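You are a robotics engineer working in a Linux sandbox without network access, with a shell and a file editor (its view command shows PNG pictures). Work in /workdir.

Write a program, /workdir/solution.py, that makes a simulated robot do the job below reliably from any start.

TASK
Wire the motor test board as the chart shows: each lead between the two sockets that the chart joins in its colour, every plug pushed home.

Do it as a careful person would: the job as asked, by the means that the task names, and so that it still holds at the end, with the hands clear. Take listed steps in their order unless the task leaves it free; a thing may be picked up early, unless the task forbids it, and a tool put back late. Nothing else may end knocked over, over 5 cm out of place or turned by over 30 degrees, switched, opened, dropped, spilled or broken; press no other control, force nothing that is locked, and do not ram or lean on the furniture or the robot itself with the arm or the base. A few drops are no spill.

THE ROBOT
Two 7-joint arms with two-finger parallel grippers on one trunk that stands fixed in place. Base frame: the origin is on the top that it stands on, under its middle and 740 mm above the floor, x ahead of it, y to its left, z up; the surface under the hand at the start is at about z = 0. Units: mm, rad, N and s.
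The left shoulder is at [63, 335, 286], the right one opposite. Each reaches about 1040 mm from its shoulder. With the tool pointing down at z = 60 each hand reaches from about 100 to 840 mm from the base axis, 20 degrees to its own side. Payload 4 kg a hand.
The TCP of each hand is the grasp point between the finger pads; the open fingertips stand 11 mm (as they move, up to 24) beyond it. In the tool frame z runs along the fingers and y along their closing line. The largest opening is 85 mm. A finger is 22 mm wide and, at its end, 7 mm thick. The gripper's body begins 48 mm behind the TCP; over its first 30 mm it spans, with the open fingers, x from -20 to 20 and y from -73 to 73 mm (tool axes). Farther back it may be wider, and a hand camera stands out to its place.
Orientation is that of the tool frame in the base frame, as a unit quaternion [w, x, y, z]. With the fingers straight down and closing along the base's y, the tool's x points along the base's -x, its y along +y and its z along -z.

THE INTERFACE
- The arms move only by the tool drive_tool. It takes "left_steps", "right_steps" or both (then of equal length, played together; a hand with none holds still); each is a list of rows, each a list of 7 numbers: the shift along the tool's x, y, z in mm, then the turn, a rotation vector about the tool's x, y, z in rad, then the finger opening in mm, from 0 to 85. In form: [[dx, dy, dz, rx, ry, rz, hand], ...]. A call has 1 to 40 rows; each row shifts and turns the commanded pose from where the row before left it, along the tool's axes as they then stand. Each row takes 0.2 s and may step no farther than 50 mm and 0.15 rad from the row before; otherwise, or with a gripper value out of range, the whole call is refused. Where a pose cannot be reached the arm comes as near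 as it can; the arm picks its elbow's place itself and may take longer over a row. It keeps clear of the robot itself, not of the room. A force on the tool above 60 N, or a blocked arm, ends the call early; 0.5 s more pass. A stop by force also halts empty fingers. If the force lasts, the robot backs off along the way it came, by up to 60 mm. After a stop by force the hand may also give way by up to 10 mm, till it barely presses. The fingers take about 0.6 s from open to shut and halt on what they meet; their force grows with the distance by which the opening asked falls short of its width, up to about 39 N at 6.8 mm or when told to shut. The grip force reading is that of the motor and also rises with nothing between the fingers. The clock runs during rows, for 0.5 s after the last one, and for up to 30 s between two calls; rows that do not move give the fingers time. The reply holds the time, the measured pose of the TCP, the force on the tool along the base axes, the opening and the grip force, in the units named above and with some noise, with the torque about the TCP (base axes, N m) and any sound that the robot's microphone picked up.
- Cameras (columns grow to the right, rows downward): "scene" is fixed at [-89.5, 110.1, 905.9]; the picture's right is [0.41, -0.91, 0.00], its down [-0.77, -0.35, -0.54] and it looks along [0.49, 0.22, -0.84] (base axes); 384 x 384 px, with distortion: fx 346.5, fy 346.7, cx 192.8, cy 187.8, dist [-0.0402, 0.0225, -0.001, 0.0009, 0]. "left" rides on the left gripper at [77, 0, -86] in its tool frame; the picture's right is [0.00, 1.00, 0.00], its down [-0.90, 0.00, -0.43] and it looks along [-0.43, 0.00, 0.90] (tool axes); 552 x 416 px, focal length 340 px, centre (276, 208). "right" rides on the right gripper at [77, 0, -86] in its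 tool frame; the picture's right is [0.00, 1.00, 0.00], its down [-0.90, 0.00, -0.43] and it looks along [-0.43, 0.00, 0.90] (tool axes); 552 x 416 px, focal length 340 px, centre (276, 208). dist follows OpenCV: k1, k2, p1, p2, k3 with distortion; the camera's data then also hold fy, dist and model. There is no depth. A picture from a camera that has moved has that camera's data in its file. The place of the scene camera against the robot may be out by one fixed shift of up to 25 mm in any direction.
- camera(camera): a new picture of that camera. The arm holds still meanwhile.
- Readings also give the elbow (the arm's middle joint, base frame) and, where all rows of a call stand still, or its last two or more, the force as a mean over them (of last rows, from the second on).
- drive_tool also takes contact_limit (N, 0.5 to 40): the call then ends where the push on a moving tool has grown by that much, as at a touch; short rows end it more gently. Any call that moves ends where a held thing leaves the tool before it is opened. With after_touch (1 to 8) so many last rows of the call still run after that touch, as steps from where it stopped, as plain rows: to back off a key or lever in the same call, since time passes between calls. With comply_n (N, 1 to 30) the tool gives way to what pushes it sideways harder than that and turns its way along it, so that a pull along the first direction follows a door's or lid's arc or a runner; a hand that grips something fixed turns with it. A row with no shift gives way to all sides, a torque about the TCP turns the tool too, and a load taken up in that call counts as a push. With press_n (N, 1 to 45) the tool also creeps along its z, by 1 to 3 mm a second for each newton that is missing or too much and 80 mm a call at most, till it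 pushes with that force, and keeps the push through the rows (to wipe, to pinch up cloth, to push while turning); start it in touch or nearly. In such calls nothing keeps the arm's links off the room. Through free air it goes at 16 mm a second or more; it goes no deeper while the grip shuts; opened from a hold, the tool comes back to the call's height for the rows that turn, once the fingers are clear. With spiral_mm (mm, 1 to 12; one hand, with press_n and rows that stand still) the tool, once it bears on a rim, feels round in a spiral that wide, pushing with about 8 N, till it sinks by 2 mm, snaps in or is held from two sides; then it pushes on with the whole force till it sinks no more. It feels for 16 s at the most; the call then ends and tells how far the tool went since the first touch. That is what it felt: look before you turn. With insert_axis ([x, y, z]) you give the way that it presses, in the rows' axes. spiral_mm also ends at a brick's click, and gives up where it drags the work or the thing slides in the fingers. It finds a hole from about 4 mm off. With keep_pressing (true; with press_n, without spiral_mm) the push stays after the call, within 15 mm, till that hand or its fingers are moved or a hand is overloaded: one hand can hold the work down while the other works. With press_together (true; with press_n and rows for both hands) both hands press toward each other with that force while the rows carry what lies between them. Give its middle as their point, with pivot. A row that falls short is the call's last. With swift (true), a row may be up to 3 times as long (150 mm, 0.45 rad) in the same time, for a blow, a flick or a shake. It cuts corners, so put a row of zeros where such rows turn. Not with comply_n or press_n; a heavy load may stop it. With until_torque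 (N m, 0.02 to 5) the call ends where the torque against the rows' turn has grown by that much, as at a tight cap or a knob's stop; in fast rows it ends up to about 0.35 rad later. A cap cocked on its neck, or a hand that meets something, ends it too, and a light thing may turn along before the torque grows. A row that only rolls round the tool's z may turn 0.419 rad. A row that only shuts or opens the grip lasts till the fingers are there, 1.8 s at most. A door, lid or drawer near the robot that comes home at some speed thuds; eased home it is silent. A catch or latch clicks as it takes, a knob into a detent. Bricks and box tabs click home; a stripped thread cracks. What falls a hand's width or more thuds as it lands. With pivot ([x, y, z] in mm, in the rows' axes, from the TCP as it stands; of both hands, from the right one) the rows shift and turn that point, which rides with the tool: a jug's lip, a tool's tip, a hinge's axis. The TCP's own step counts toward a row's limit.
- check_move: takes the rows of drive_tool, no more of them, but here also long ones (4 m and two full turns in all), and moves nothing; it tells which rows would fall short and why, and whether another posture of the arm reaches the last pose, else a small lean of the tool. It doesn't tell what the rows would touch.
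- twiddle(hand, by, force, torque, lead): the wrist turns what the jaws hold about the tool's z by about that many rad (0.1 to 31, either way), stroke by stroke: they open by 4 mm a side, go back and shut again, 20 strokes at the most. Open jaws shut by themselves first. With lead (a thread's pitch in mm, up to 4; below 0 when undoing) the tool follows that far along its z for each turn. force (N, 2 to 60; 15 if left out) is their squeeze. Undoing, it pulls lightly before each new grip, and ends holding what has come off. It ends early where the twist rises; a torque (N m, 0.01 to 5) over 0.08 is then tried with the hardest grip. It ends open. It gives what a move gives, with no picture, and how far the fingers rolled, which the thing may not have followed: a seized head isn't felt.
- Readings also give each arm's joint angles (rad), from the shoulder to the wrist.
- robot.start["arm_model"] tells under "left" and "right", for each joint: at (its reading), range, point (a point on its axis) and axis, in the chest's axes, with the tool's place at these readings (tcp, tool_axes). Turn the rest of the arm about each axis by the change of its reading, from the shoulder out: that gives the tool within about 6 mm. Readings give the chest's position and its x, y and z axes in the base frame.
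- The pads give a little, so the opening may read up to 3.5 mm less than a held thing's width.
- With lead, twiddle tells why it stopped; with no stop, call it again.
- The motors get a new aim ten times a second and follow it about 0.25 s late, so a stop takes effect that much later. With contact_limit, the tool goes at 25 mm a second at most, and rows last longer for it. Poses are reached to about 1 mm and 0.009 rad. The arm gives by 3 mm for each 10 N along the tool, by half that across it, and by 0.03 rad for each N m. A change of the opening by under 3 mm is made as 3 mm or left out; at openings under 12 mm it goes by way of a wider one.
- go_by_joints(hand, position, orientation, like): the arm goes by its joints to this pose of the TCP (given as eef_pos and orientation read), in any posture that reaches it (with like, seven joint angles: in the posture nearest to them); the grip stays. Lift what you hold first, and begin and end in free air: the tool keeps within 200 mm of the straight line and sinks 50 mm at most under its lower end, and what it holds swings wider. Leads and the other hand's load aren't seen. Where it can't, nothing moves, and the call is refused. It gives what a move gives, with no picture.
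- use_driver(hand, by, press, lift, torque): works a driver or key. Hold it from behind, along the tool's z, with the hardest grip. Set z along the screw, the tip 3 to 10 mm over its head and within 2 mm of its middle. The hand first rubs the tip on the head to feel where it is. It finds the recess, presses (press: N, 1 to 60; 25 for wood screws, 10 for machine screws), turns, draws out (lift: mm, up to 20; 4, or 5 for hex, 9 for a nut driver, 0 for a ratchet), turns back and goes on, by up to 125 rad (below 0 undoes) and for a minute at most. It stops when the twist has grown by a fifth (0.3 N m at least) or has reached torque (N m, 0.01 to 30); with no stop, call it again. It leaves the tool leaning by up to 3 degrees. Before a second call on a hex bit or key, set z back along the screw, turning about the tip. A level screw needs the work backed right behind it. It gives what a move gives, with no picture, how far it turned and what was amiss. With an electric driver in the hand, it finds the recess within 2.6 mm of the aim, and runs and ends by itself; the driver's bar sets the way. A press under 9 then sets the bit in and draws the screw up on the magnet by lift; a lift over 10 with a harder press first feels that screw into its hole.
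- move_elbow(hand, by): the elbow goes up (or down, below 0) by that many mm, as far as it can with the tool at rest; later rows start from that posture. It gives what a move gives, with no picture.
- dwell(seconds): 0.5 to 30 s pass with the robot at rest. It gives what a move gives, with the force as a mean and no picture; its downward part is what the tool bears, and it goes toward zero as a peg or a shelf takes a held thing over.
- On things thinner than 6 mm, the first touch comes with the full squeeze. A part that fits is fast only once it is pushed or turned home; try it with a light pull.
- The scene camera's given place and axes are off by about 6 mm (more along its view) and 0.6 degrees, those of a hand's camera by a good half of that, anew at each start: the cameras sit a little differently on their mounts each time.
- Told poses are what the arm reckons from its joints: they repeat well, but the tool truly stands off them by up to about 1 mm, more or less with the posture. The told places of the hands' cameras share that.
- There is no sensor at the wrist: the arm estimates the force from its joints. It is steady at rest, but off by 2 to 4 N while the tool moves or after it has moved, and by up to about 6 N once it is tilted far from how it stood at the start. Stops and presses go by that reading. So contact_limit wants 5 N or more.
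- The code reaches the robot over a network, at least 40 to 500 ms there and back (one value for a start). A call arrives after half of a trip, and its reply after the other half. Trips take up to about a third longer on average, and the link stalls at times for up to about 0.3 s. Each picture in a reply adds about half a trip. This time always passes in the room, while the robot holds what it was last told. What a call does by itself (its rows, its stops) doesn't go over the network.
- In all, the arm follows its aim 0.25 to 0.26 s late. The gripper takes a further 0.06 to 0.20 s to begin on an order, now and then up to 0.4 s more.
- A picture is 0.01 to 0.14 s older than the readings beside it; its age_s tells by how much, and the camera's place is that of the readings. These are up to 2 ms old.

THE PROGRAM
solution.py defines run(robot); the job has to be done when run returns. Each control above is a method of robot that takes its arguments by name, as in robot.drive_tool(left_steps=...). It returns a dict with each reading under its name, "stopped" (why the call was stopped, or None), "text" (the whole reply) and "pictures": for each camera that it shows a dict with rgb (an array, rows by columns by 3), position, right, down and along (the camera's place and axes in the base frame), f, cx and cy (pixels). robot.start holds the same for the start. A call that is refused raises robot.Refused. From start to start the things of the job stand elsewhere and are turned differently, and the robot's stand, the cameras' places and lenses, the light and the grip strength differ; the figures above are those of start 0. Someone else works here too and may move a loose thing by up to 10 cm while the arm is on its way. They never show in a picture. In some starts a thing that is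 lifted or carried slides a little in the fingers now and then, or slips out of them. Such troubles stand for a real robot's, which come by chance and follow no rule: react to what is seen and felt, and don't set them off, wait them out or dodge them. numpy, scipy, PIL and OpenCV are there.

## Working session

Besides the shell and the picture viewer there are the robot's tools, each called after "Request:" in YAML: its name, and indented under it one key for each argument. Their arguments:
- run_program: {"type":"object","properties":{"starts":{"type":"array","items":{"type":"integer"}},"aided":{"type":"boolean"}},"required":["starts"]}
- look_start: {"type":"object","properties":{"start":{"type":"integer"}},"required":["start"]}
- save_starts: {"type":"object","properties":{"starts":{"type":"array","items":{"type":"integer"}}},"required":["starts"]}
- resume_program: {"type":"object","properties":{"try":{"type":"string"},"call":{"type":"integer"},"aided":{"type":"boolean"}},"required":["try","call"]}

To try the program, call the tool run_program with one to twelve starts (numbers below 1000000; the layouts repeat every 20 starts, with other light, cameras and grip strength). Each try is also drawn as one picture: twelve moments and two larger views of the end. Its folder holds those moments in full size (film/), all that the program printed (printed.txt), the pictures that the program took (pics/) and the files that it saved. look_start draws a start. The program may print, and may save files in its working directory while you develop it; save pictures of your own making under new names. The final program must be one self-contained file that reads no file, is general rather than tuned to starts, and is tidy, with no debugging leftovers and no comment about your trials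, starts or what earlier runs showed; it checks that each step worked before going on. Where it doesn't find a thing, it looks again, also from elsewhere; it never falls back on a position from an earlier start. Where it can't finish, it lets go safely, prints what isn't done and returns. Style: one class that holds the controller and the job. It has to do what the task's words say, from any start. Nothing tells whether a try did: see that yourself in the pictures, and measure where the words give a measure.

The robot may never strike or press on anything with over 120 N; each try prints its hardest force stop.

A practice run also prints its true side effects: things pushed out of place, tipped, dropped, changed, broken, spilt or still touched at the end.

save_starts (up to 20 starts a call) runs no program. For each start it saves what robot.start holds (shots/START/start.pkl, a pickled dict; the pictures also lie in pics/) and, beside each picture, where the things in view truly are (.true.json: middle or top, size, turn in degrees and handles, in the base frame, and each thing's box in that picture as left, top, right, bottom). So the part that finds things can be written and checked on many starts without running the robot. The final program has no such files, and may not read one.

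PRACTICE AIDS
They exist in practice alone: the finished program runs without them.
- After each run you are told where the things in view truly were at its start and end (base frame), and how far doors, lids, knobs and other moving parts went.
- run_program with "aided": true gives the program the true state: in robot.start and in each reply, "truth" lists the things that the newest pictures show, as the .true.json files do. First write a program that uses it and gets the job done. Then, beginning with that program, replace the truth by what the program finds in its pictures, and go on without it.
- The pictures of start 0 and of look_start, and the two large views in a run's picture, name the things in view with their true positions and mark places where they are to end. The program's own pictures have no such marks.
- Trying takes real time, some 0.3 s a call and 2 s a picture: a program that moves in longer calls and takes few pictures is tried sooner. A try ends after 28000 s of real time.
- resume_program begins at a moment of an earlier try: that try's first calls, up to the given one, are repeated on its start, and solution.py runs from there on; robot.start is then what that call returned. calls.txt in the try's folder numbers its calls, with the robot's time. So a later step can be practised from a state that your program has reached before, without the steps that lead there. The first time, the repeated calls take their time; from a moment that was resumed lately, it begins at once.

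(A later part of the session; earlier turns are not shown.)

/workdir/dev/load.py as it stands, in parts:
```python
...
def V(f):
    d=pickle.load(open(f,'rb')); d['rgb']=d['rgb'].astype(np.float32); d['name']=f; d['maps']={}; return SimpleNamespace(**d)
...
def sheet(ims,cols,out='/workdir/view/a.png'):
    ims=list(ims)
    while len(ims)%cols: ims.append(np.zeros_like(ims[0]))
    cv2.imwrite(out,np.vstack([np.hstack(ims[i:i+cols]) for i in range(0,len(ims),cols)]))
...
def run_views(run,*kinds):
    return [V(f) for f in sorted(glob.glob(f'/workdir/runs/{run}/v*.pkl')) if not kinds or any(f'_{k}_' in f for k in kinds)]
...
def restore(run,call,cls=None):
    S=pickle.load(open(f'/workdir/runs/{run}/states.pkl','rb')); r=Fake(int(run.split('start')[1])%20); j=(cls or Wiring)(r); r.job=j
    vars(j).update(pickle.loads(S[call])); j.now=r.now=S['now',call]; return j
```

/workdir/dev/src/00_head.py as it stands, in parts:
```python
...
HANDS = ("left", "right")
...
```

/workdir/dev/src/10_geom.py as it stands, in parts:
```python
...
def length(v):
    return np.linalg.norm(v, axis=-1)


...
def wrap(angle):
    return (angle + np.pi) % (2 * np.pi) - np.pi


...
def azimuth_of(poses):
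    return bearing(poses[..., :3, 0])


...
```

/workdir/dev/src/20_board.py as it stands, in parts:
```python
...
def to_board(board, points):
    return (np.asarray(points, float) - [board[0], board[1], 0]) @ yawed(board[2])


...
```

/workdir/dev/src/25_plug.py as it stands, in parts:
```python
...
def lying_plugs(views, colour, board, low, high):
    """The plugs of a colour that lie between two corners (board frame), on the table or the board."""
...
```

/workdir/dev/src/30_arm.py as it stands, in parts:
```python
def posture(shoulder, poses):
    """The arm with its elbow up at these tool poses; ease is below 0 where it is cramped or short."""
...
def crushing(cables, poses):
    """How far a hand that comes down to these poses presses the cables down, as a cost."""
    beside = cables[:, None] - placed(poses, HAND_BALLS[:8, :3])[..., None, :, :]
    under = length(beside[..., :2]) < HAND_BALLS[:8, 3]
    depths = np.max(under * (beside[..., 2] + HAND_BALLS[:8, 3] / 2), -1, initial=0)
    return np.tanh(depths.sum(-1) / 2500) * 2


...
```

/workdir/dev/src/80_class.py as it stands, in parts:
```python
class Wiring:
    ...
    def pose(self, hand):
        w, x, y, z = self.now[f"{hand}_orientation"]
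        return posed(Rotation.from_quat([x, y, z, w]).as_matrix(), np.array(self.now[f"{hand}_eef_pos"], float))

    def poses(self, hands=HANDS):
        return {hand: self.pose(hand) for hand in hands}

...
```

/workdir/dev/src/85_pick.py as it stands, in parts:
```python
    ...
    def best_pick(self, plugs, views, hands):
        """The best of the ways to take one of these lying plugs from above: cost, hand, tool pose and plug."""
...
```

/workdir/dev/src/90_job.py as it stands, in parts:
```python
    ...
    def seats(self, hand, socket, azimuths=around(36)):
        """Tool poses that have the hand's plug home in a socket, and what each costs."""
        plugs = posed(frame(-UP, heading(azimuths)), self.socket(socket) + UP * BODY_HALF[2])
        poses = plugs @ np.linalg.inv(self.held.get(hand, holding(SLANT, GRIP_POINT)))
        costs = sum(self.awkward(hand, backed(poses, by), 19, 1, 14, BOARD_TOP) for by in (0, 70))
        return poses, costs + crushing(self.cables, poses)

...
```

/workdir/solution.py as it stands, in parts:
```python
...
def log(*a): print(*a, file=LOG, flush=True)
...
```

```bash
cd /workdir/dev; export OMP_NUM_THREADS=1; cat > t_press2.py <<'E'
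from load import *
import re
pos=lambda l:np.array(re.search(r'\| \[(.*?)\]',l)[1].split(),float)
for run in sys.argv[1:]:
    L=open(f'/workdir/runs/{run}/log.txt').read().split('\n'); o=[]
    for i,l in enumerate(L):
        if 'set_in<' in l and 'contact' in l:
            F=np.array(re.search(r'F\[(.*?)\]',l)[1].split(),float)
            s=f"{pos(L[i-1])[2]-pos(l)[2]-5:.1f}{'!' if 'STOP' in l else ''}/{F[2]:.0f}"
            if 'spiral' in L[i+1]:
                m=re.search(r'touch: \[(.*?)\]',L[i+1]); g=np.array(m[1].split(','),float) if m else np.zeros(3)
                s+=f" S{length(g[:2]):.1f}"
            o.append(s)
    print(run[4:],' | '.join(o))
E
python t_press2.py 016_start20 016_start22 016_start24 016_start5 016_start6 016_start27 016_start9 016_start11; awk '/^== 553 /,0' ../runs/016_start20/log.txt | grep -E "set_in|push_home|proud|check_hold|shift" | cut -c1-230 | sed -n 7,26p
```

```text
start20 3.3/4 S1.0 | 3.7/2 | 4.8/4 | 4.8/1 | 4.8/4 | 0.1!/2 S1.4 | 4.3/4 S0.4 | 5.4/1 | 4.4/2 | 4.1/5 | 3.9/4 S1.1 | 1.3!/-1 S0.1 | 1.4!/1 S2.0 | 1.7!/3 S0.4 | 4.2/0
start22 2.7!/-1 S0.3 | 5.1/3 | 4.2/4 S0.3 | 1.0!/1 S1.1 | 4.0/3 | 4.3!/2 | 3.8!/2 S0.8 | 4.2!/-0 | 4.5/2 | 4.0!/3 | 5.4/2 | 4.0/3 | 4.2/4 | 5.7/1
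start24 3.9!/2 S1.5 | 4.9/4 | 4.5!/2 | 1.7!/-2 S0.7 | 4.3/5 | 0.2!/2 S2.6 | 4.2/6 S0.8 | 4.2/4 | 1.9!/1 S0.6 | 0.6!/-0 S2.2 | 4.6/6 | 4.1/4 | 4.2/3 | 2.8!/0 S0.7
start5 4.4/3 | 1.9!/2 S0.5 | 4.1!/1 | 5.6/4 | 3.7/4 | 3.8!/1 | 4.1!/0 | 4.1!/3 | 4.1/5 S1.0 | 3.5!/2 | 3.9/6 S0.2 | 1.0!/4 S0.3 | 4.1/8 | 3.8!/2 S1.4
start6 3.7/2 | 3.7/7 S0.7 | 4.0/3 | 4.8/6 | 4.9/1 | 4.5!/0 | 0.3!/-1 S1.2 | 4.7/4 S0.4 | 5.0/4 | 4.5/2 | 4.5/5 | 2.0!/-1 S0.7 | 5.0/3 | 4.7!/-1
start27 4.0/4 | 3.3/7 S0.1 | 2.5!/2 S0.6 | 4.5/8 S0.7 | 5.4/4 | 3.4/4 S1.1 | 4.9/3 | 4.0/5 | 4.7/4 | 4.4/3 | 5.7/4 | 4.7/4 S1.0 | 0.6!/1 S1.7 | 0.8!/0 S2.0 | 0.8!/2 S1.3 | 5.7/3 | 0.3!/1 S2.5
start9 4.8/3 | 4.4/5 | 4.4/3 | 4.6/9 | 3.6/4 | 1.3!/1 S0.6 | 3.6/4 S0.2 | 4.1/9 S1.2 | 4.7/7 | 4.3/6 | 3.5/4 S0.1 | 4.7/8 | 3.2!/2 | 5.0/6
start11 3.9!/1 S2.1 | 4.8/4 | 5.2/2 | 0.8!/2 S0.1 | 4.5/1 | 1.2!/1 S1.3
   check_hold sup0.38 at [423.2 358.5  64.2] pin [  0.1  -0.  -57.3] ERR [0.2 1.5 1.2] tilt 0/1
   board shift [-0.1 -0.5  0.3]
606 t=1188  hover<set_in r=1 | [425.8 341.3  79.8] F[-2.7  0.1 -0.2] w12.1 TXT stops so far: 1
607 t=1190  set_in<insert r=6 contact_limit=6 | [425.3 343.6  73.4] F[-1.1  2.6  0.7] w12.1 STOP stopped in row 6 (right hand): the force on the tool changed by as much as was asked; the commanded  TXT stops so far: 1
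608 t=1201  press<set_in r=6 press_n=15 spiral_mm=6 | [426.3 345.3  67. ] F[-3.3 -0.8  0. ] w12.1 STOP stopped in row 6 (right hand): it sank and bears again, or is held from two sides; the commanded pos TXT the right tool went si
609 t=1203  press<push_home r=6 press_n=26 | [426.6 345.5  66.5] F[-10.9 -15.   25.4] w12.1 TXT stops so far: 1
610 pic v0610_push_home_r
   board shift [-0.1 -0.5  0.1]
   proud 13.2 sup0.00 at [423.2 357.   57.2] pin [ -0.   -0.  -57.3] ERR [-0.8 -1.   8.2] tilt 0/3
   check_hold sup0.34 at [453.7 442.6 260.9] pin [  1.4   1.7 -57.3] ERR [-1.2  0.7 -0.1] tilt 2/3
   check_hold sup0.61 at [423.1 358.7 168.3] pin [ -0.2  -1.1 -57.3] ERR [-0.9  0.7 -0.7] tilt 1/3
616 t=1215  hover<set_in r=5 | [428.  344.   81.4] F[-2.1 -1.   0.5] w12.1 TXT stops so far: 1
617 pic v0617_set_in_r
   check_hold sup0.51 at [422.8 358.   63.6] pin [  0.3  -0.3 -57.3] ERR [-1.1  2.  -0.4] tilt 0/2
   board shift [ 0.1 -0.5  0.3]
618 t=1217  hover<set_in r=1 | [427.9 342.3  80.7] F[-2.2  0.3  0.7] w12.1 TXT stops so far: 1
619 t=1219  set_in<insert r=6 contact_limit=6 | [427.6 343.8  74. ] F[-1.7  1.   2.9] w12.1 STOP stopped in row 6 (right hand): the force on the tool changed by as much as was asked; the commanded  TXT stops so far: 1
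620 t=1222  press<set_in r=6 press_n=15 spiral_mm=6 | [427.9 344.5  66.2] F[-3.1 -0.5  3.2] w12.1 STOP stopped in row 6 (right hand): it sank and bears again, or is held from two sides; the commanded pos TXT the right tool went si
621 t=1224  press<push_home r=6 press_n=26 | [428.2 344.5  64.8] F[ -9.4 -12.6  25.1] w12.1 TXT stops so far: 1
622 pic v0622_push_home_r
```

```bash
cd /workdir/runs; grep -E "^(33[3-9]|34[0-1]|42[5-9]|43[0-7]) " 016_start22/log.txt | cut -c1-175; echo; grep -E "^(65[4-9]|66[0-5]) " 016_start27/log.txt | cut -c1-175;  echo; grep -E "^(46[6-9]|47[0-9]) " 016_start24/log.txt | cut -c1-230
```

```text
333 t=673  press<push_home r=6 press_n=35 | [310.7 149.3  60.5] F[-6.8 -5.2 33.4] w12.0
334 pic v0334_push_home_r
335 t=676  grip<leave r=1 | [310.5 149.3  60.5] F[0.1 1.7 0.5] w18.8
336 pic v0336_leave_r
337 t=679  leave<insert r=10 | [300.5 113.2  81.6] F[1.6 2.6 1.8] w18.8 STOP stopped in row 7 (right hand): the force on the tool passed its limit at 69 N (the readings are fr
338 t=680  rise<regroup r=2 | [296.7 114.1 101.8] F[-1.2  0.4 -0.8] w19.2 TXT stops so far: 1, the hardest at 69 N
339 pic v0339_plug_second_l
340 t=686  travel<rest r=21 | [306.4 -93.8 355.1] F[-0.8  0.1 -0.9] w19.2 TXT stops so far: 1, the hardest at 69 N
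341 t=691  plug_second<attempt l=19 | [420.3 179.7  84.4] F[ 2.   1.5 -2.3] w12.0 TXT stops so far: 1, the hardest at 69 N
425 t=848  press<push_home l=6 press_n=26 | [279.5 132.7  59.7] F[-0.7  1.7 24.9] w12.0 TXT heard: snap / stops so far: 1, the hardest at 69 N
426 pic v0426_push_home_l
427 t=850  grip<leave l=1 | [279.7 132.4  59.9] F[ 2.1 -0.5  0.4] w18.4 TXT stops so far: 1, the hardest at 69 N
428 pic v0428_leave_l
429 t=854  leave<insert l=10 | [315.2 151.1 142.1] F[ -7.3 -11.3 -13.2] w18.4 STOP stopped in row 10 (left hand): the force on the tool passed its limit at 82 N (the readings 
430 pic v0430_plug_second_r
431 t=857  travel<rest l=23 | [307.9 135.5 160. ] F[ -1.8 -11.6 -19.3] w18.0 STOP stopped in row 3 (left hand): the force on the tool passed its limit at 73 N (the readings ar
432 pic v0432_plug_second_r
433 t=859  travel<rest l=21 | [311.  130.5 162. ] F[ -3.5  -9.4 -18.5] w19.2 STOP stopped in row 3 (left hand): the force on the tool passed its limit at 73 N (the readings ar
434 pic v0434_plug_second_r
435 t=861  travel<rest l=22 | [309.3 127.8 175.8] F[ 1.1 -0.4 -0.5] w19.6 STOP stopped in row 2 (left hand): the force on the tool passed its limit at 72 N (the readings are f
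436 pic v0436_plug_second_r
437 t=868  travel<rest l=21 | [169.  719.8 357.4] F[ 0.6  0.3 -2.5] w19.6 TXT stops so far: 5, the hardest at 82 N

654 t=1354  press<set_in r=6 press_n=15 spiral_mm=6 | [252.7  41.3  62.2] F[1.7 1.1 1.3] w12.1 STOP stopped in row 6 (right hand): it sank and bears again, or is held from two
655 t=1356  press<push_home r=6 press_n=26 | [252.9  41.2  60.8] F[ 2.4 -4.7 27.2] w12.1
656 pic v0656_push_home_r
657 t=1358  grip<leave r=1 | [252.9  41.3  60.9] F[ 2.8 -0.3  2.9] w18.9
658 pic v0658_leave_r
659 t=1362  leave<insert r=10 | [262.4   1.8  94.6] F[ 2.1  4.5 -6.5] w14.8 STOP stopped in row 8 (right hand): the force on the tool passed its limit at 74 N (the readings ar
660 t=1363  rise<regroup r=1 | [259.2   3.7  99. ] F[ -0.4   5.2 -18.1] w18.0 TXT stops so far: 1, the hardest at 74 N
661 t=1366  travel<look r=14 | [249.8  10.1 109. ] F[ -1.4   4.6 -14.2] w55.6 STOP stopped in row 3 (right hand): the force on the tool passed its limit at 80 N (the readings 
662 t=1372  travel<look r=15 | [310.1 -96.3 233.8] F[1.8 0.4 1.9] w85.2 TXT heard: pop, thud / stops so far: 2, the hardest at 80 N
663 t=1374 go_by_joints settle<travel hand=right | [320.3 -96.5 221.4] F[1.2 0.  1.8] w85.2 TXT stops so far: 2, the hardest at 80 N
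664 pic v0664_inspect_r
665 t=1384  travel<look r=36 | [252.  -23.8 219.5] F[ 1.8 -0.3 -0.6] w85.2 TXT stops so far: 2, the hardest at 80 N

466 t=969  travel<rest l=6 | [263.7 680.6 356.8] F[-0.9 -0.5 -2.6] w18.7
467 t=971  travel<pinch r=5 | [217.2  77.  177.8] F[0.4 0.3 1.7] w85.3
468 pic v0468_pinch_r
469 t=973  travel<pinch r=3 | [217.4  73.8  73.4] F[ 0.9 -1.   1.6] w29.6
470 pic v0470_pinch_r
471 t=979  pinch<pick r=22 | [218.1  73.4  54.5] F[ 0.6  0.1 -0.4] w21.8 TXT right hand out of reach, approached as far as the arm can: row 17 (row 17: joint 7 at its end (1 is at the shoulder); short by 1.0 mm and 0.087 rad)
472 t=980 move_elbow raise_elbows<pinch hand=right by=383.75158502331294 | [218.2  73.3  54.5] F[ 0.6  0.1 -0.5] w21.8 TXT right hand out of reach, approached as far as the arm can: row 1
473 t=981  pinch<pick r=6 | [217.1  73.   54.8] F[-0.1 -0.7 -0.7] w21.8 TXT right hand out of reach, approached as far as the arm can: row 1 (row 1: joint 6, 7 at its end (1 is at the shoulder); short by 1.0 mm and 0.122 rad)
474 REFUSED move_elbow 408.859060860368 is not a number from -400 to 400
475 t=983  rise<regroup r=5 | [216.9  73.1 105.1] F[ 1.1 -0.3 -0.4] w22.1
476 t=992  travel<look r=23 | [219.7  70.6 145.8] F[ 1.5 -2.3  0.1] w85.3 TXT right hand out of reach, approached as far as the arm can: row 2 (row 2: joint 6, 7 at its end (1 is at the shoulder); short by 28.0 mm and 0.122 rad)
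477 t=993 move_elbow raise_elbows<travel hand=right by=356.81579890066985 | [219.8  70.6 145.9] F[ 1.5 -2.3  0. ] w85.3 TXT right hand out of reach, approached as far as the arm can: row 1
478 t=999 go_by_joints settle<travel hand=right | [ 315.2 -381.6  315.6] F[ 0.6  1.8 -0.8] w85.3
479 pic v0479_survey_r
```

```bash
cd /workdir/dev; export OMP_NUM_THREADS=1; python - <<'E'
from load import *
fs=['016_start22/v0336_leave_r','016_start22/v0339_plug_second_l','016_start22/v0428_leave_l','016_start22/v0430_plug_second_r','016_start22/v0434_plug_second_r','016_start27/v0658_leave_r']
sheet([np.clip(V('/workdir/runs/'+f+'.pkl').rgb,0,255).astype(np.uint8)[:,:,::-1] for f in fs],3)
E
ls ../runs/016_start27/film ../runs/016_start27 | head -30
```

```text
../runs/016_start27:
calls.txt
film
film.png
log.txt
pics
printed.txt
solution.py
state.pkl
states.pkl
v0002_find_board_r.pkl
v0005_find_board_l.pkl
v0007_find_board_l.pkl
v0009_find_board_l.pkl
v0012_find_board_l.pkl
v0015_find_board_r.pkl
v0017_find_board_r.pkl
v0019_find_board_r.pkl
v0022_find_board_r.pkl
v0025_read_chart_l.pkl
v0028_survey_l.pkl
v0030_survey_l.pkl
v0032_survey_l.pkl
v0034_survey_l.pkl
v0037_pinch_l.pkl
v0039_pinch_l.pkl
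v0048_watch_r.pkl
v0050_watch_r.pkl
v0052_watch_r.pkl
v0054_close_in_r.pkl
```

View /workdir/view/a.png

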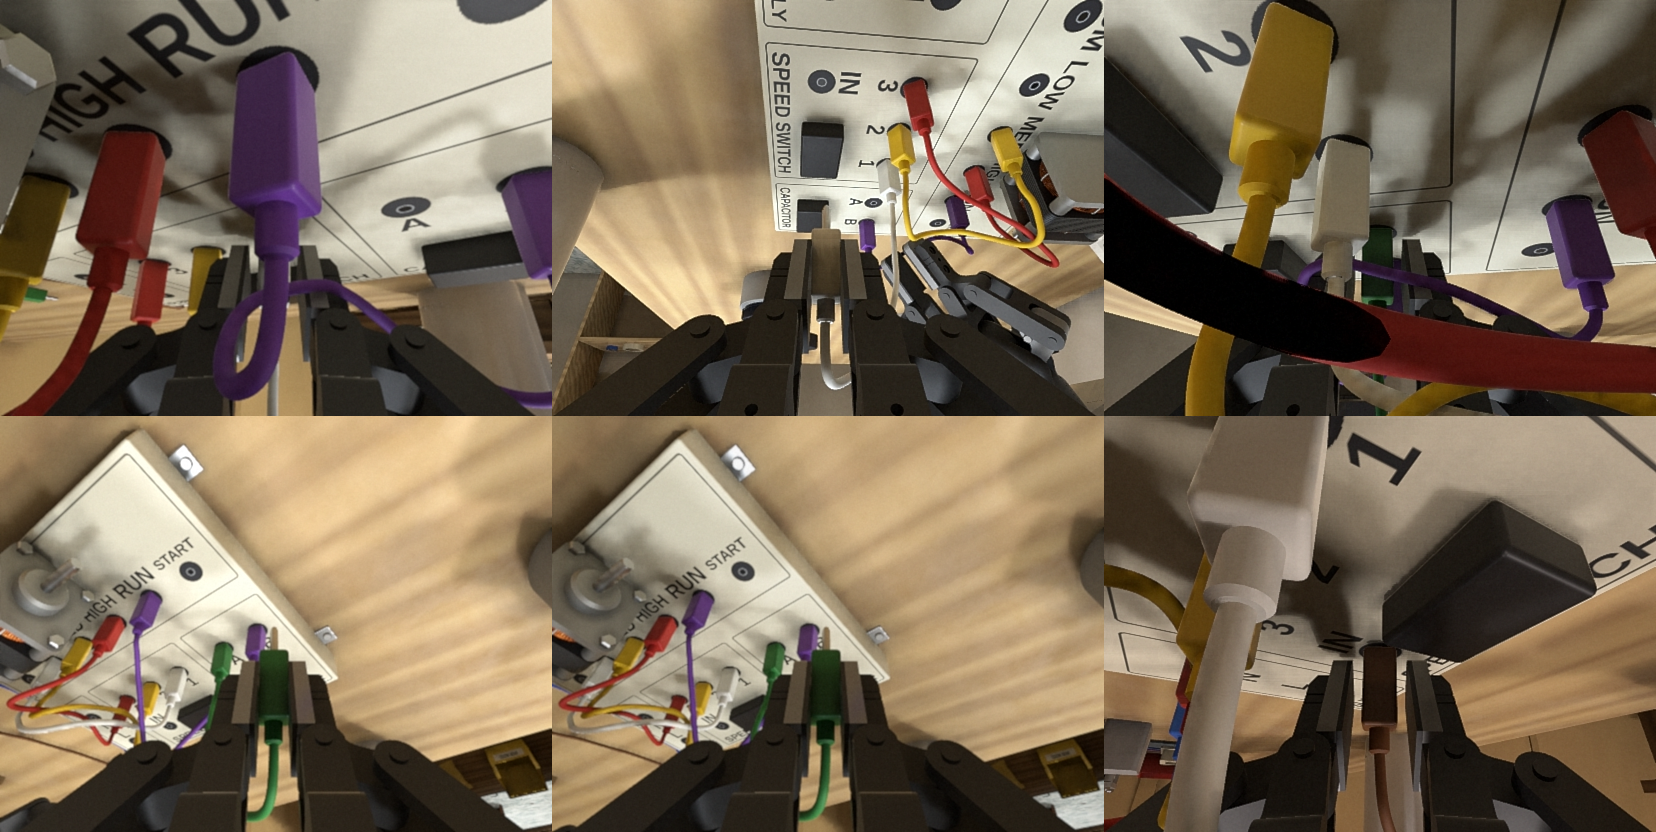

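```bash
cd /workdir/dev; export OMP_NUM_THREADS=1; cat > t_seat.py <<'E'
from load import *
for a in sys.argv[1:]:
    run,call,s=a.split(':'); j=restore(run,int(call)); j.held={}; p=j.plan
    print(a,'plan',p.hand,p.first,p.second,f'cost {p.cost:.1f} az {np.degrees(wrap(azimuth_of(p.poses[p.hand])-j.board[2])):.0f}')
    az=np.radians(np.arange(-180,180,20)); print('   az   ',*(f'{np.degrees(x):4.0f}' for x in az))
    for h in HANDS:
        P,c=j.seats(h,s,az+j.board[2]); k=crushing(j.cables,P)
        print('  ',h[0],'awk',*(f'{min(x,99):4.1f}' for x in c-k))
    print('   crush',*(f'{x:4.1f}' for x in k))
E
python t_seat.py 016_start22:321:1 016_start22:416:A 016_start27:646:IN 016_start22:321:LOW 016_start22:416:START
```

```text
016_start22:321:1 plan right 1 LOW cost 4.5 az -25
   az    -180 -160 -140 -120 -100  -80  -60  -40  -20    0   20   40   60   80  100  120  140  160
   l awk 99.0 99.0 99.0 99.0  1.2  0.0  0.5  0.3  0.8 99.0 99.0 99.0 99.0 99.0 99.0 99.0 99.0 99.0
   r awk  1.7 99.0 99.0 99.0  1.4 99.0 99.0  1.5  0.8 99.0 99.0 99.0 99.0 99.0 99.0 99.0 99.0  2.2
   crush  0.0  0.0  0.4  0.5  0.4  0.5  0.8  1.3  1.2  1.1  1.1  1.1  1.2  0.9  0.4  0.3  0.1  0.0
016_start22:416:A plan left A START cost 3.4 az 85
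   az    -180 -160 -140 -120 -100  -80  -60  -40  -20    0   20   40   60   80  100  120  140  160
   l awk 99.0 99.0 99.0 99.0 99.0 99.0 99.0 99.0  0.9  0.7 99.0 99.0  0.9  0.3  0.8 99.0 99.0 99.0
   r awk 99.0 99.0 99.0 99.0 99.0 99.0 99.0 99.0  0.9  0.7 99.0 99.0  1.2  1.4 99.0 99.0 99.0  1.1
   crush  0.6  0.7  0.8  0.8  0.8  0.6  0.3  0.1  0.0  0.0  0.1  0.2  0.1  0.1  0.1  0.1  0.1  0.4
016_start27:646:IN plan left L IN cost 4.1 az 10
   az    -180 -160 -140 -120 -100  -80  -60  -40  -20    0   20   40   60   80  100  120  140  160
   l awk 99.0 99.0 99.0  1.1  0.5  0.5  0.7  0.9  0.9  0.6  0.8 99.0  1.8 99.0 99.0 99.0 99.0 99.0
   r awk 99.0 99.0 99.0 99.0 99.0  1.7  0.7  0.9  0.9  0.6  0.8 99.0  1.0  0.4  0.4 99.0 99.0 99.0
   crush  0.0  0.0  0.0  0.0  0.0  0.0  0.4  0.3  0.2  0.1  0.3  0.1  0.3  0.1  0.0  0.0  0.0  0.0
016_start22:321:LOW plan right 1 LOW cost 4.5 az -25
   az    -180 -160 -140 -120 -100  -80  -60  -40  -20    0   20   40   60   80  100  120  140  160
   l awk 99.0 99.0 99.0 99.0 99.0 99.0 99.0 99.0 99.0 99.0 99.0  0.8  0.0  0.0  0.0  0.1  0.5  2.2
   r awk  1.1  0.9 99.0 99.0 99.0 99.0 99.0 99.0 99.0 99.0 99.0 99.0 99.0 99.0 99.0 99.0 99.0 99.0
   crush  0.0  0.6  0.6  0.8  0.3  0.6  0.6  0.3  0.0  0.0  0.0  0.0  0.0  0.0  0.0  0.0  0.0  0.0
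016_start22:416:START plan left A START cost 3.4 az 85
   az    -180 -160 -140 -120 -100  -80  -60  -40  -20    0   20   40   60   80  100  120  140  160
   l awk 99.0 99.0 99.0 99.0  0.9  0.0  0.0  0.0  0.8  1.6  0.9 99.0 99.0 99.0 99.0 99.0 99.0 99.0
   r awk  0.9 99.0 99.0 99.0  1.5 99.0 99.0  0.7  0.8  1.6  0.9 99.0 99.0 99.0 99.0 99.0 99.0  0.9
   crush  0.0  0.0  0.0  0.0  0.0  0.0  0.0  0.0  0.0  0.0  0.0  0.0  0.0  0.0  0.0  0.1  0.0  0.0
```

```bash
cd /workdir/dev; export OMP_NUM_THREADS=1; python - <<'E'
from load import *
j=restore('016_start24',465); ims=[]
for f in ('v0468_pinch_r','v0470_pinch_r'):
    v=V(f'/workdir/runs/016_start24/{f}.pkl'); j.colour='blue'
    m=to_board(j.board,[215,75,6])[:2]
    ps=lying_plugs([v],'blue',j.board,m-30,m+30)
    for p in ps:
        c,h,P,_=j.best_pick([p],[v],['right']); print(f,p.merit,p.pose[:3,3],p.pose[:3,2],c,P is not None and (np.degrees(azimuth_of(P)),posture(j.shoulder['right'],P).roll),'now',np.degrees(azimuth_of(v.pose['right'])),posture(j.shoulder['right'],v.pose['right']).roll)
    ims.append(np.clip(v.rgb,0,255).astype(np.uint8)[:,:,::-1])
vs=run_views('016_start11','watch','close_in'); vs=[v for v in vs if 311>v.call>290]
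print([v.name[-22:] for v in vs])
for v in vs[-4:]: ims.append(np.clip(v.rgb,0,255).astype(np.uint8)[:,:,::-1])
sheet(ims,3)
E
awk '/^== 29[0-9] /,/^== 323 /' ../runs/016_start11/log.txt | grep -E "^==|hang|close_in sup" | cut -c1-170 | tail -22
```

```text
v0468_pinch_r 2.04318395733297 [217.91  74.56   5.57] [-1.    0.04 -0.  ] 1.2572582660041736 (np.float64(177.4999357087578), np.float64(-1.890473027047402)) now 178.73931836883716 -1.9078352605165567
v0470_pinch_r 1.6440007265740058 [217.31  74.28   6.48] [ 1.   -0.04  0.  ] 0.6659584339322565 (np.float64(-2.5235148188018273), np.float64(1.2526039332677619)) now 177.25033318589038 -1.8842953236908169
['rt11/v0296_watch_r.pkl', 'rt11/v0298_watch_r.pkl', 'rt11/v0300_watch_r.pkl', '1/v0302_close_in_r.pkl', '1/v0304_close_in_r.pkl']
== 292 advance white held=['left'] plugged=['2', '3', 'B', 'HIGH', 'MED', 'RUN']
   hang [-1.5 -3.3 22.1] sup0.00 at [370.3 -63.3 232.1] pin [ -5.1  26.3 -50.7] ERR [ 0.   0.  -2.6] tilt 28/2
   hang [-1.4 -4.4 23.7] sup0.00 at [370.4 -64.4 233.7] pin [ -5.9  25.3 -51.1] ERR [ 0.1 -1.1 -0.9] tilt 27/2
   close_in sup0.36 at [369.3 -61.7 235.2] pin [  0.8   6.3 -56.9] ERR [-0.7  0.6  0.2] tilt 6/2
   close_in sup0.33 at [369.5 -63.3 235.1] pin [  1.9   5.7 -57. ] ERR [-0.4 -1.   0.1] tilt 6/2
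== 307 advance white held=['left', 'right'] plugged=['2', '3', 'B', 'HIGH', 'MED', 'RUN']
== 311 advance white held=['right'] plugged=['2', '3', 'B', 'HIGH', 'MED', 'RUN']
   hang [-40.8  48.6 -12.4] sup0.00 at [370.9 -11.3 197.6] pin [-16.8 -42.1 -35. ] ERR [-41.   31.5 -10.2] tilt 52/14
   hang [-41.6  47.5 -13.2] sup0.00 at [370.2 -12.5 196.8] pin [-16.  -42.8 -34.6] ERR [-41.7  33.3 -10. ] tilt 53/15
   close_in sup0.24 at [370.2 -13.3 196.7] pin [-16.1 -43.  -34.2] ERR [-41.6  32.4 -10.1] tilt 53/15
   close_in sup0.01 at [370.2 -13.4 196.5] pin [-15.8 -43.1 -34.3] ERR [-41.6  32.3 -10.3] tilt 53/15
!! TROUBLE the fingers missed the hanging white plug
== 323 advance white held=['right'] plugged=['2', '3', 'B', 'HIGH', 'MED', 'RUN']
```

View /workdir/view/a.png

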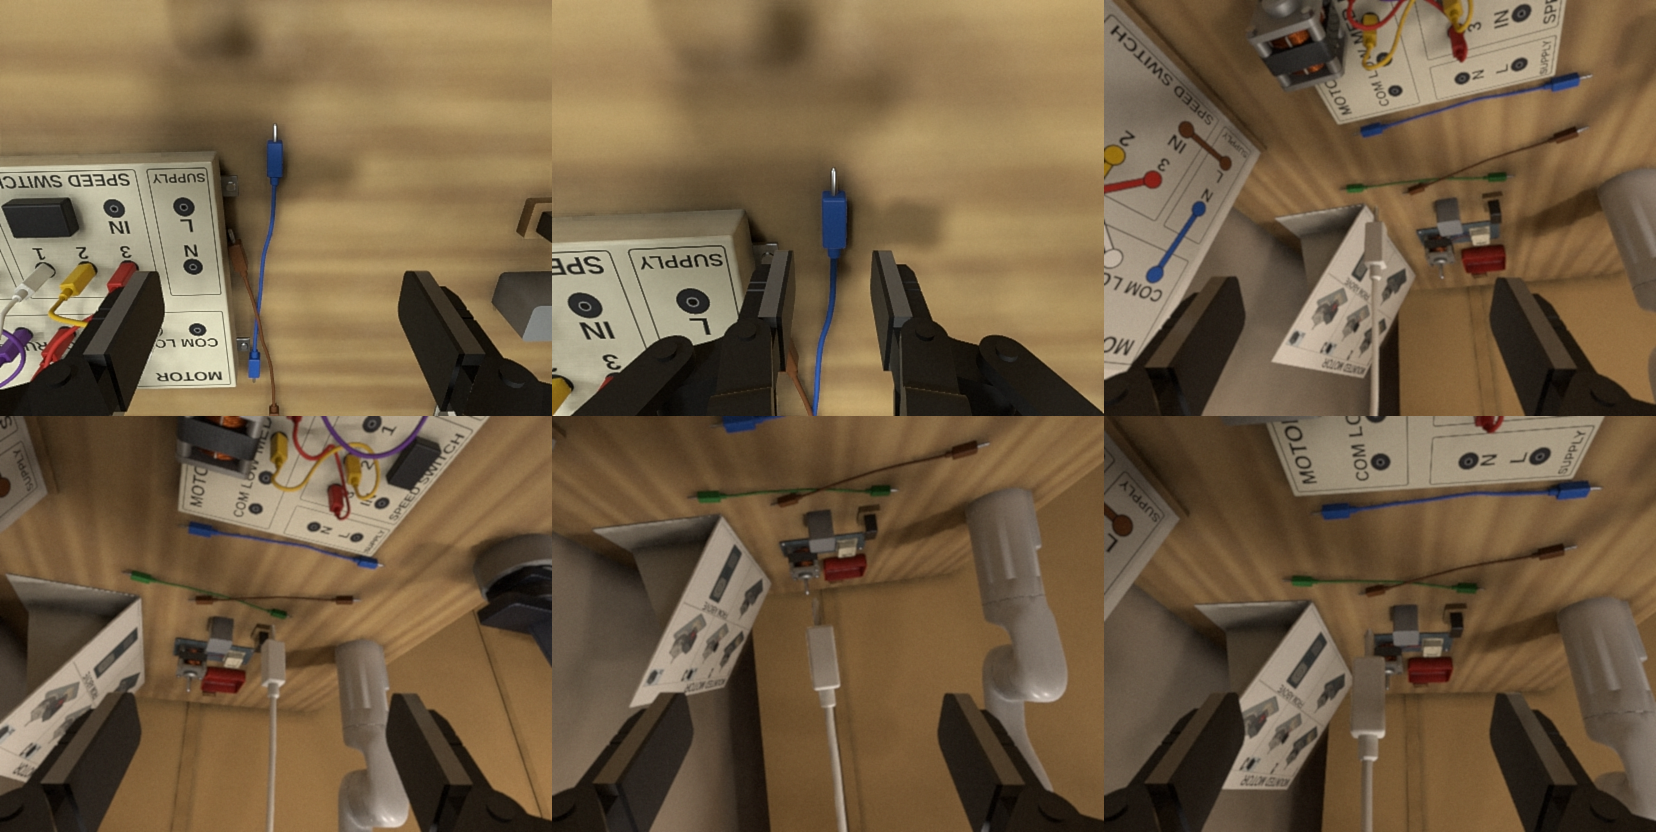

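```bash
cd /workdir/dev; wc -l src/*.py; cat src/00_head.py src/10_geom.py src/15_colour.py
```

```text
   91 src/00_head.py
  129 src/10_geom.py
   42 src/15_colour.py
  181 src/20_board.py
  247 src/25_plug.py
  200 src/30_arm.py
  344 src/80_class.py
  197 src/85_pick.py
  391 src/90_job.py
    4 src/99_run.py
 1826 total
"""Wire the motor test board as its chart shows.

A plug that lies flat cannot be pushed into an upright socket with the grip that
picked it up, so each lead is passed between the hands: one lifts it by a plug,
the other takes the plug that hangs down, then the first lets go and takes its
own plug again as it hangs. Both plugs, now held pin down, are set in and pushed home.
"""
import contextlib
import itertools
import re
from types import SimpleNamespace

import cv2
import numpy as np
from scipy import ndimage
from scipy.optimize import least_squares
from scipy.sparse.csgraph import dijkstra
from scipy.spatial import KDTree
from scipy.spatial.transform import Rotation

HANDS = ("left", "right")
OTHER = {"left": "right", "right": "left"}
UP = np.array([0.0, 0.0, 1.0])

# The board, in its own frame: x away from the user, y to the left (mm).
BOARD_TOP = 30.0
BOARD_HALF = np.array([120.0, 130.0])
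SOCKET_RADIUS = 8.0
SOCKETS = {
    "COM": (40, 100), "LOW": (40, 60), "MED": (40, 20), "HIGH": (40, -20),
    "RUN": (40, -60), "START": (40, -100), "N": (-30, 105), "3": (-30, 52),
    "2": (-30, 17), "1": (-30, -18), "A": (-30, -70), "B": (-30, -105),
    "L": (-85, 105), "IN": (-85, 52),
}
SOCKET_XY = np.array(list(SOCKETS.values()), float)
MOTOR = np.array([93.0, -10.0])
# What stands on it, as boxes (low corner, high corner): itself, motor, shaft, switch, capacitor.
BOARD_BOXES = np.array([
    [[-120, -130, 0], [120, 130, BOARD_TOP]], [[63, -27, 0], [124, 25, 90]],
    [[80, -62, 0], [107, -27, 73]], [[-100, -23, 0], [-69, 23, 47]],
    [[-101, -106, 0], [-69, -67, 50]]], float)

# What stands round it: table, wall, chart (in three steps), leaning card (four), spare parts (three).
BENCH_BOXES = np.array([
    [[-2000, -2000, -999], [2000, 2000, 0]], [[410, -2000, 0], [500, 2000, 2000]],
    [[248, -172, 0], [410, 172, 70]], [[277, -172, 0], [410, 172, 160]], [[305, -172, 0], [410, 172, 370]],
    [[165, 361, 0], [410, 750, 70]], [[203, 361, 0], [410, 750, 140]], [[243, 361, 0], [410, 750, 210]],
    [[283, 361, 0], [410, 750, 280]], [[-74, 394, 0], [-41, 432, 44]], [[2, 389, 0], [48, 432, 48]],
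    [[-80, 490, 0], [110, 800, 70]]], float)
# Spots (board frame) over which the leads are looked for: beside the board, on and before it, farther out.
SURVEYS = (((-40, -240), (120, -240), (120, 260), (-40, 260)), ((-150, -110), (40, -70), (40, 70), (-150, 110)),
           ((-140, -330), (160, -330), (160, 330), (-140, 330)))

# Lead colours: hue and its leeway (degrees), least saturation. The board's face is cream.
HUES = {"red": (4, 10, 0.13), "brown": (23, 8, 0.05), "yellow": (51, 8, 0.16), "green": (124, 30, 0.06),
        "blue": (-137, 20, 0.09), "purple": (-91, 20, 0.07)}
COLOURS = (*HUES, "white")
WARM = np.array([1.12, 1.0, 0.84])      # the light that the table throws back
CREAM = np.array([1.012, 1.0, 0.932])

# A plug, about the middle of its square body, with z along its pin (mm).
BODY_HALF = np.array([6.0, 6.0, 14.0])
BEVEL, COLLAR_RADIUS, PIN_RADIUS, PIN_TIP = 1.0, 3.3, 1.65, 28.0
# How far from home a plug may stand, how far apart a lead's plugs may be, and the height that clears the cables.
PROUD, TETHER, OVERHEAD = 1.5, 140.0, 125.0

# A plug is held pin down at a slant to the fingers, so that its cable clears the palm.
SLANT = np.radians(32)
GRIP_POINT = np.array([-1.5, 0.0, 21.0])
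FINGERTIP = np.array([11.0, 0.0, 24.5])
# Stations of a hand about the place where a plug hangs: turn and lean (degrees), outwards and up (mm).
HOLD_FLAT, HOLD_UPRIGHT = (0, 15, 66, 212), (0, 10, 38, 166)
ABREAST, LET_GO = (0, 25, 70, 110), (0, 40, 65, 45)
WATCH = ((18, 35, 88, 87), (-18, 35, 88, 87))
REACH_IN = ((15, 32, 12, 18), (-15, 32, 12, 18), (0, 45, 15, 15))

# The arm's links, and the hand camera's place and axes in the tool frame.
UPPER_ARM, FOREARM, WRIST = 421.0, 314.5, 310.0
JOINT_SIGNS = {"left": np.ones(7), "right": np.array([-1, 1, -1, 1, -1, 1, -1])}
CAMERA_AT = np.array([77.0, 0.0, -86.0])
CAMERA_AXES = np.array([[0, -0.903, -0.43], [1, 0, 0], [0, -0.43, 0.903]])
# Corners on the outside of a finger: half its width, how far behind the pad's face, and z.
FINGER_CORNERS = np.array([[11, 7, 24], [11, 7, 8], [8, 14, 17], [8, 14, 4], [8, 15, -9], [8, 22, -19], [19, 10, -22],
                           [13, 40, -21], [13, 47, -28], [19, 18, -40], [13, 53, -45], [13, 56, -62]], float)
# The box on the back of the hand, which a held plug's cable has to pass.
HAND_BACK = np.array([[[-55, -18, -117], [55, 18, -81]]], float)
# The hand's bulk as balls (x, y, z, radius) in the tool frame.
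HAND_BALLS = np.array([
    [0, 0, -12, 20], [0, 25, -28, 19], [0, -25, -28, 19], [0, 46, -62, 23], [0, -46, -62, 23],
    [0, 0, -75, 32], [-42, 0, -99, 23], [80, 0, -97, 25], [58, 30, -151, 28], [58, -30, -151, 28],
    [0, 0, -120, 41], [0, 0, -165, 43], [0, 0, -215, 45], [0, 0, -265, 47]], float)


class Trouble(Exception):
    """A step did not work out."""


def length(v):
    return np.linalg.norm(v, axis=-1)


def unit(v):
    v = np.asarray(v, float)
    return v / np.maximum(length(v), 1e-9)[..., None]


def dot(a, b):
    return np.sum(a * b, -1)


def wrap(angle):
    return (angle + np.pi) % (2 * np.pi) - np.pi


def heading(angle):
    return np.stack([np.cos(angle), np.sin(angle), np.zeros_like(angle, float)], -1)


def bearing(v):
    return np.arctan2(v[..., 1], v[..., 0])


def azimuth_of(poses):
    return bearing(poses[..., :3, 0])


def around(count):
    return np.arange(count) * 2 * np.pi / count


def combinations(*ranges):
    """One flat array per range, together holding every combination of their values."""
    return [values.ravel() for values in np.meshgrid(*ranges, indexing="ij")]


def turned(vectors):
    """The rotation matrices of rotation vectors."""
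    return Rotation.from_rotvec(vectors).as_matrix()


def turn_of(matrices):
    return Rotation.from_matrix(matrices).as_rotvec()


def yawed(angle):
    return turned(np.multiply.outer(angle, UP))


def frame(z, x):
    """Axes (as columns) with this z, and x as near to the given one as can be."""
    z, x = np.broadcast_arrays(unit(z), x)
    x = unit(x - z * dot(z, x)[..., None])
    return np.stack([x, np.cross(z, x), z], -1)


def leaning(azimuth, lean=0.0):
    """Tool axes with the camera towards azimuth and the wrist leant that way from upright."""
    side, lean = heading(azimuth), np.asarray(lean)[..., None]
    return frame(-UP * np.cos(lean) - side * np.sin(lean), side)


def posed(axes, place, point=(0, 0, 0)):
    """Poses (4 x 4) with these axes that have their own given point at this place."""
    origin = place - axes @ np.asarray(point, float)
    poses = np.zeros(origin.shape[:-1] + (4, 4))
    poses[..., :3, :3], poses[..., :3, 3], poses[..., 3, 3] = axes, origin, 1
    return poses


def shifted(poses, by):
    return posed(poses[..., :3, :3], poses[..., :3, 3] + np.asarray(by))


def placed(poses, points):
    """Points (n x 3) of each pose's own frame in the base frame."""
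    return points @ np.swapaxes(poses[..., :3, :3], -1, -2) + poses[..., None, :3, 3]


def project(view, points):
    local = (np.asarray(points, float) - view.position) @ view.axes
    return view.centre + view.f * local[..., :2] / np.maximum(local[..., 2:], 1e-6)


def ray(view, pixels):
    flat = (np.asarray(pixels, float) - view.centre) / view.f
    return np.concatenate([flat, np.ones_like(flat[..., :1])], -1) @ view.axes.T


def on_level(view, pixels, z):
    way = ray(view, pixels)
    return view.position + way * (z - view.position[2]) / way[..., 2:]


def sample(image, pixels, outside=0.0):
    """The image's values at pixels of any shape."""
    flat = np.clip(pixels, -9, 9999).reshape(-1, 2).astype(np.float32)
    padded = np.resize(flat, (-(-len(flat) // 512), 512, 2))
    values = cv2.remap(image, padded[..., 0], padded[..., 1], cv2.INTER_LINEAR,
                       borderValue=(outside,) * 4)
    values = values.reshape(-1, *image.shape[2:])[:len(flat)]
    return values.reshape(pixels.shape[:-1] + image.shape[2:])


def in_picture(view, pixels, border=1):
    size = np.array(view.rgb.shape[1::-1])
    return np.all((pixels >= border) & (pixels <= size - 1 - border), -1)


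def corrected(view, error):
    """The view as taken by a camera that sits off its told place (mm) and axes (mrad)."""
    return SimpleNamespace(**{**vars(view), "position": view.told_position + view.told_axes @ error[:3],
                              "axes": view.told_axes @ turned(error[3:] / 1000)})


def view_of(picture, hand):
    axes = np.column_stack([picture[k] for k in ("right", "down", "along")]).astype(float)
    position = np.array(picture["position"], float)
    return SimpleNamespace(hand=hand, rgb=np.asarray(picture["rgb"], np.float32), f=picture["f"],
                           centre=np.array([picture["cx"], picture["cy"]]) - 0.5,
                           position=position, axes=axes, told_position=position, told_axes=axes, maps={})


def ramp(x):
    return np.clip(0.5 + x, 0, 1)


def likeness(rgb, colour):
    """How much (0 to 1) white-balanced colours look like a lead's."""
    red, green, blue = np.moveaxis(rgb, -1, 0)
    total = red + green + blue
    tint = (red - (green + blue) / 2 + 0.866j * (green - blue)) / (total + 25)
    if colour == "pure white":
        return ramp((0.016 - np.abs(tint)) / 0.014) * ramp((total - 330) / 150)
    if colour == "white":
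        return ramp((0.042 - np.abs(tint)) / 0.04) * ramp((total - 130) / 120)
    hue, leeway, least = HUES[colour]
    if colour == "yellow":
        deep = np.clip((np.abs(tint) - 0.28) / 0.12, 0, 1)
        hue, leeway = hue - 5 * deep, leeway + 5 * deep
    if colour == "brown":
        pale = np.clip((0.13 - np.abs(tint)) / 0.06, 0, 1)
        hue, leeway = hue - 7 * pale, leeway + 5 * pale
    off = np.degrees(np.abs(wrap(np.angle(tint) - np.radians(hue))))
    return ramp((leeway - off) / (0.8 * leeway)) * ramp((np.abs(tint) - least) / (0.7 * least))


def shaded(view):
    """The view's colours on a scale on which shade lessens differences but little."""
    if "shades" not in view.maps:
        roots = np.sqrt(cv2.GaussianBlur(view.rgb, (0, 0), 0.8) + 4)
        view.maps["shades"] = 2 * roots - 1.3 * roots.mean(-1, keepdims=True)
    return view.maps["shades"]


def coloured(view, colour):
    """The view's map of where this colour is."""
    if colour not in view.maps:
        blur, warmths = (1.0, [0]) if colour == "pure white" else (0.7, [0, 0.5, 1])
        rgb = cv2.GaussianBlur(view.rgb, (0, 0), blur) / view.white
        likes = [likeness(rgb / WARM ** warmth, colour) for warmth in warmths]
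        view.maps[colour] = np.max(likes, 0).astype(np.float32)
    return view.maps[colour]
```

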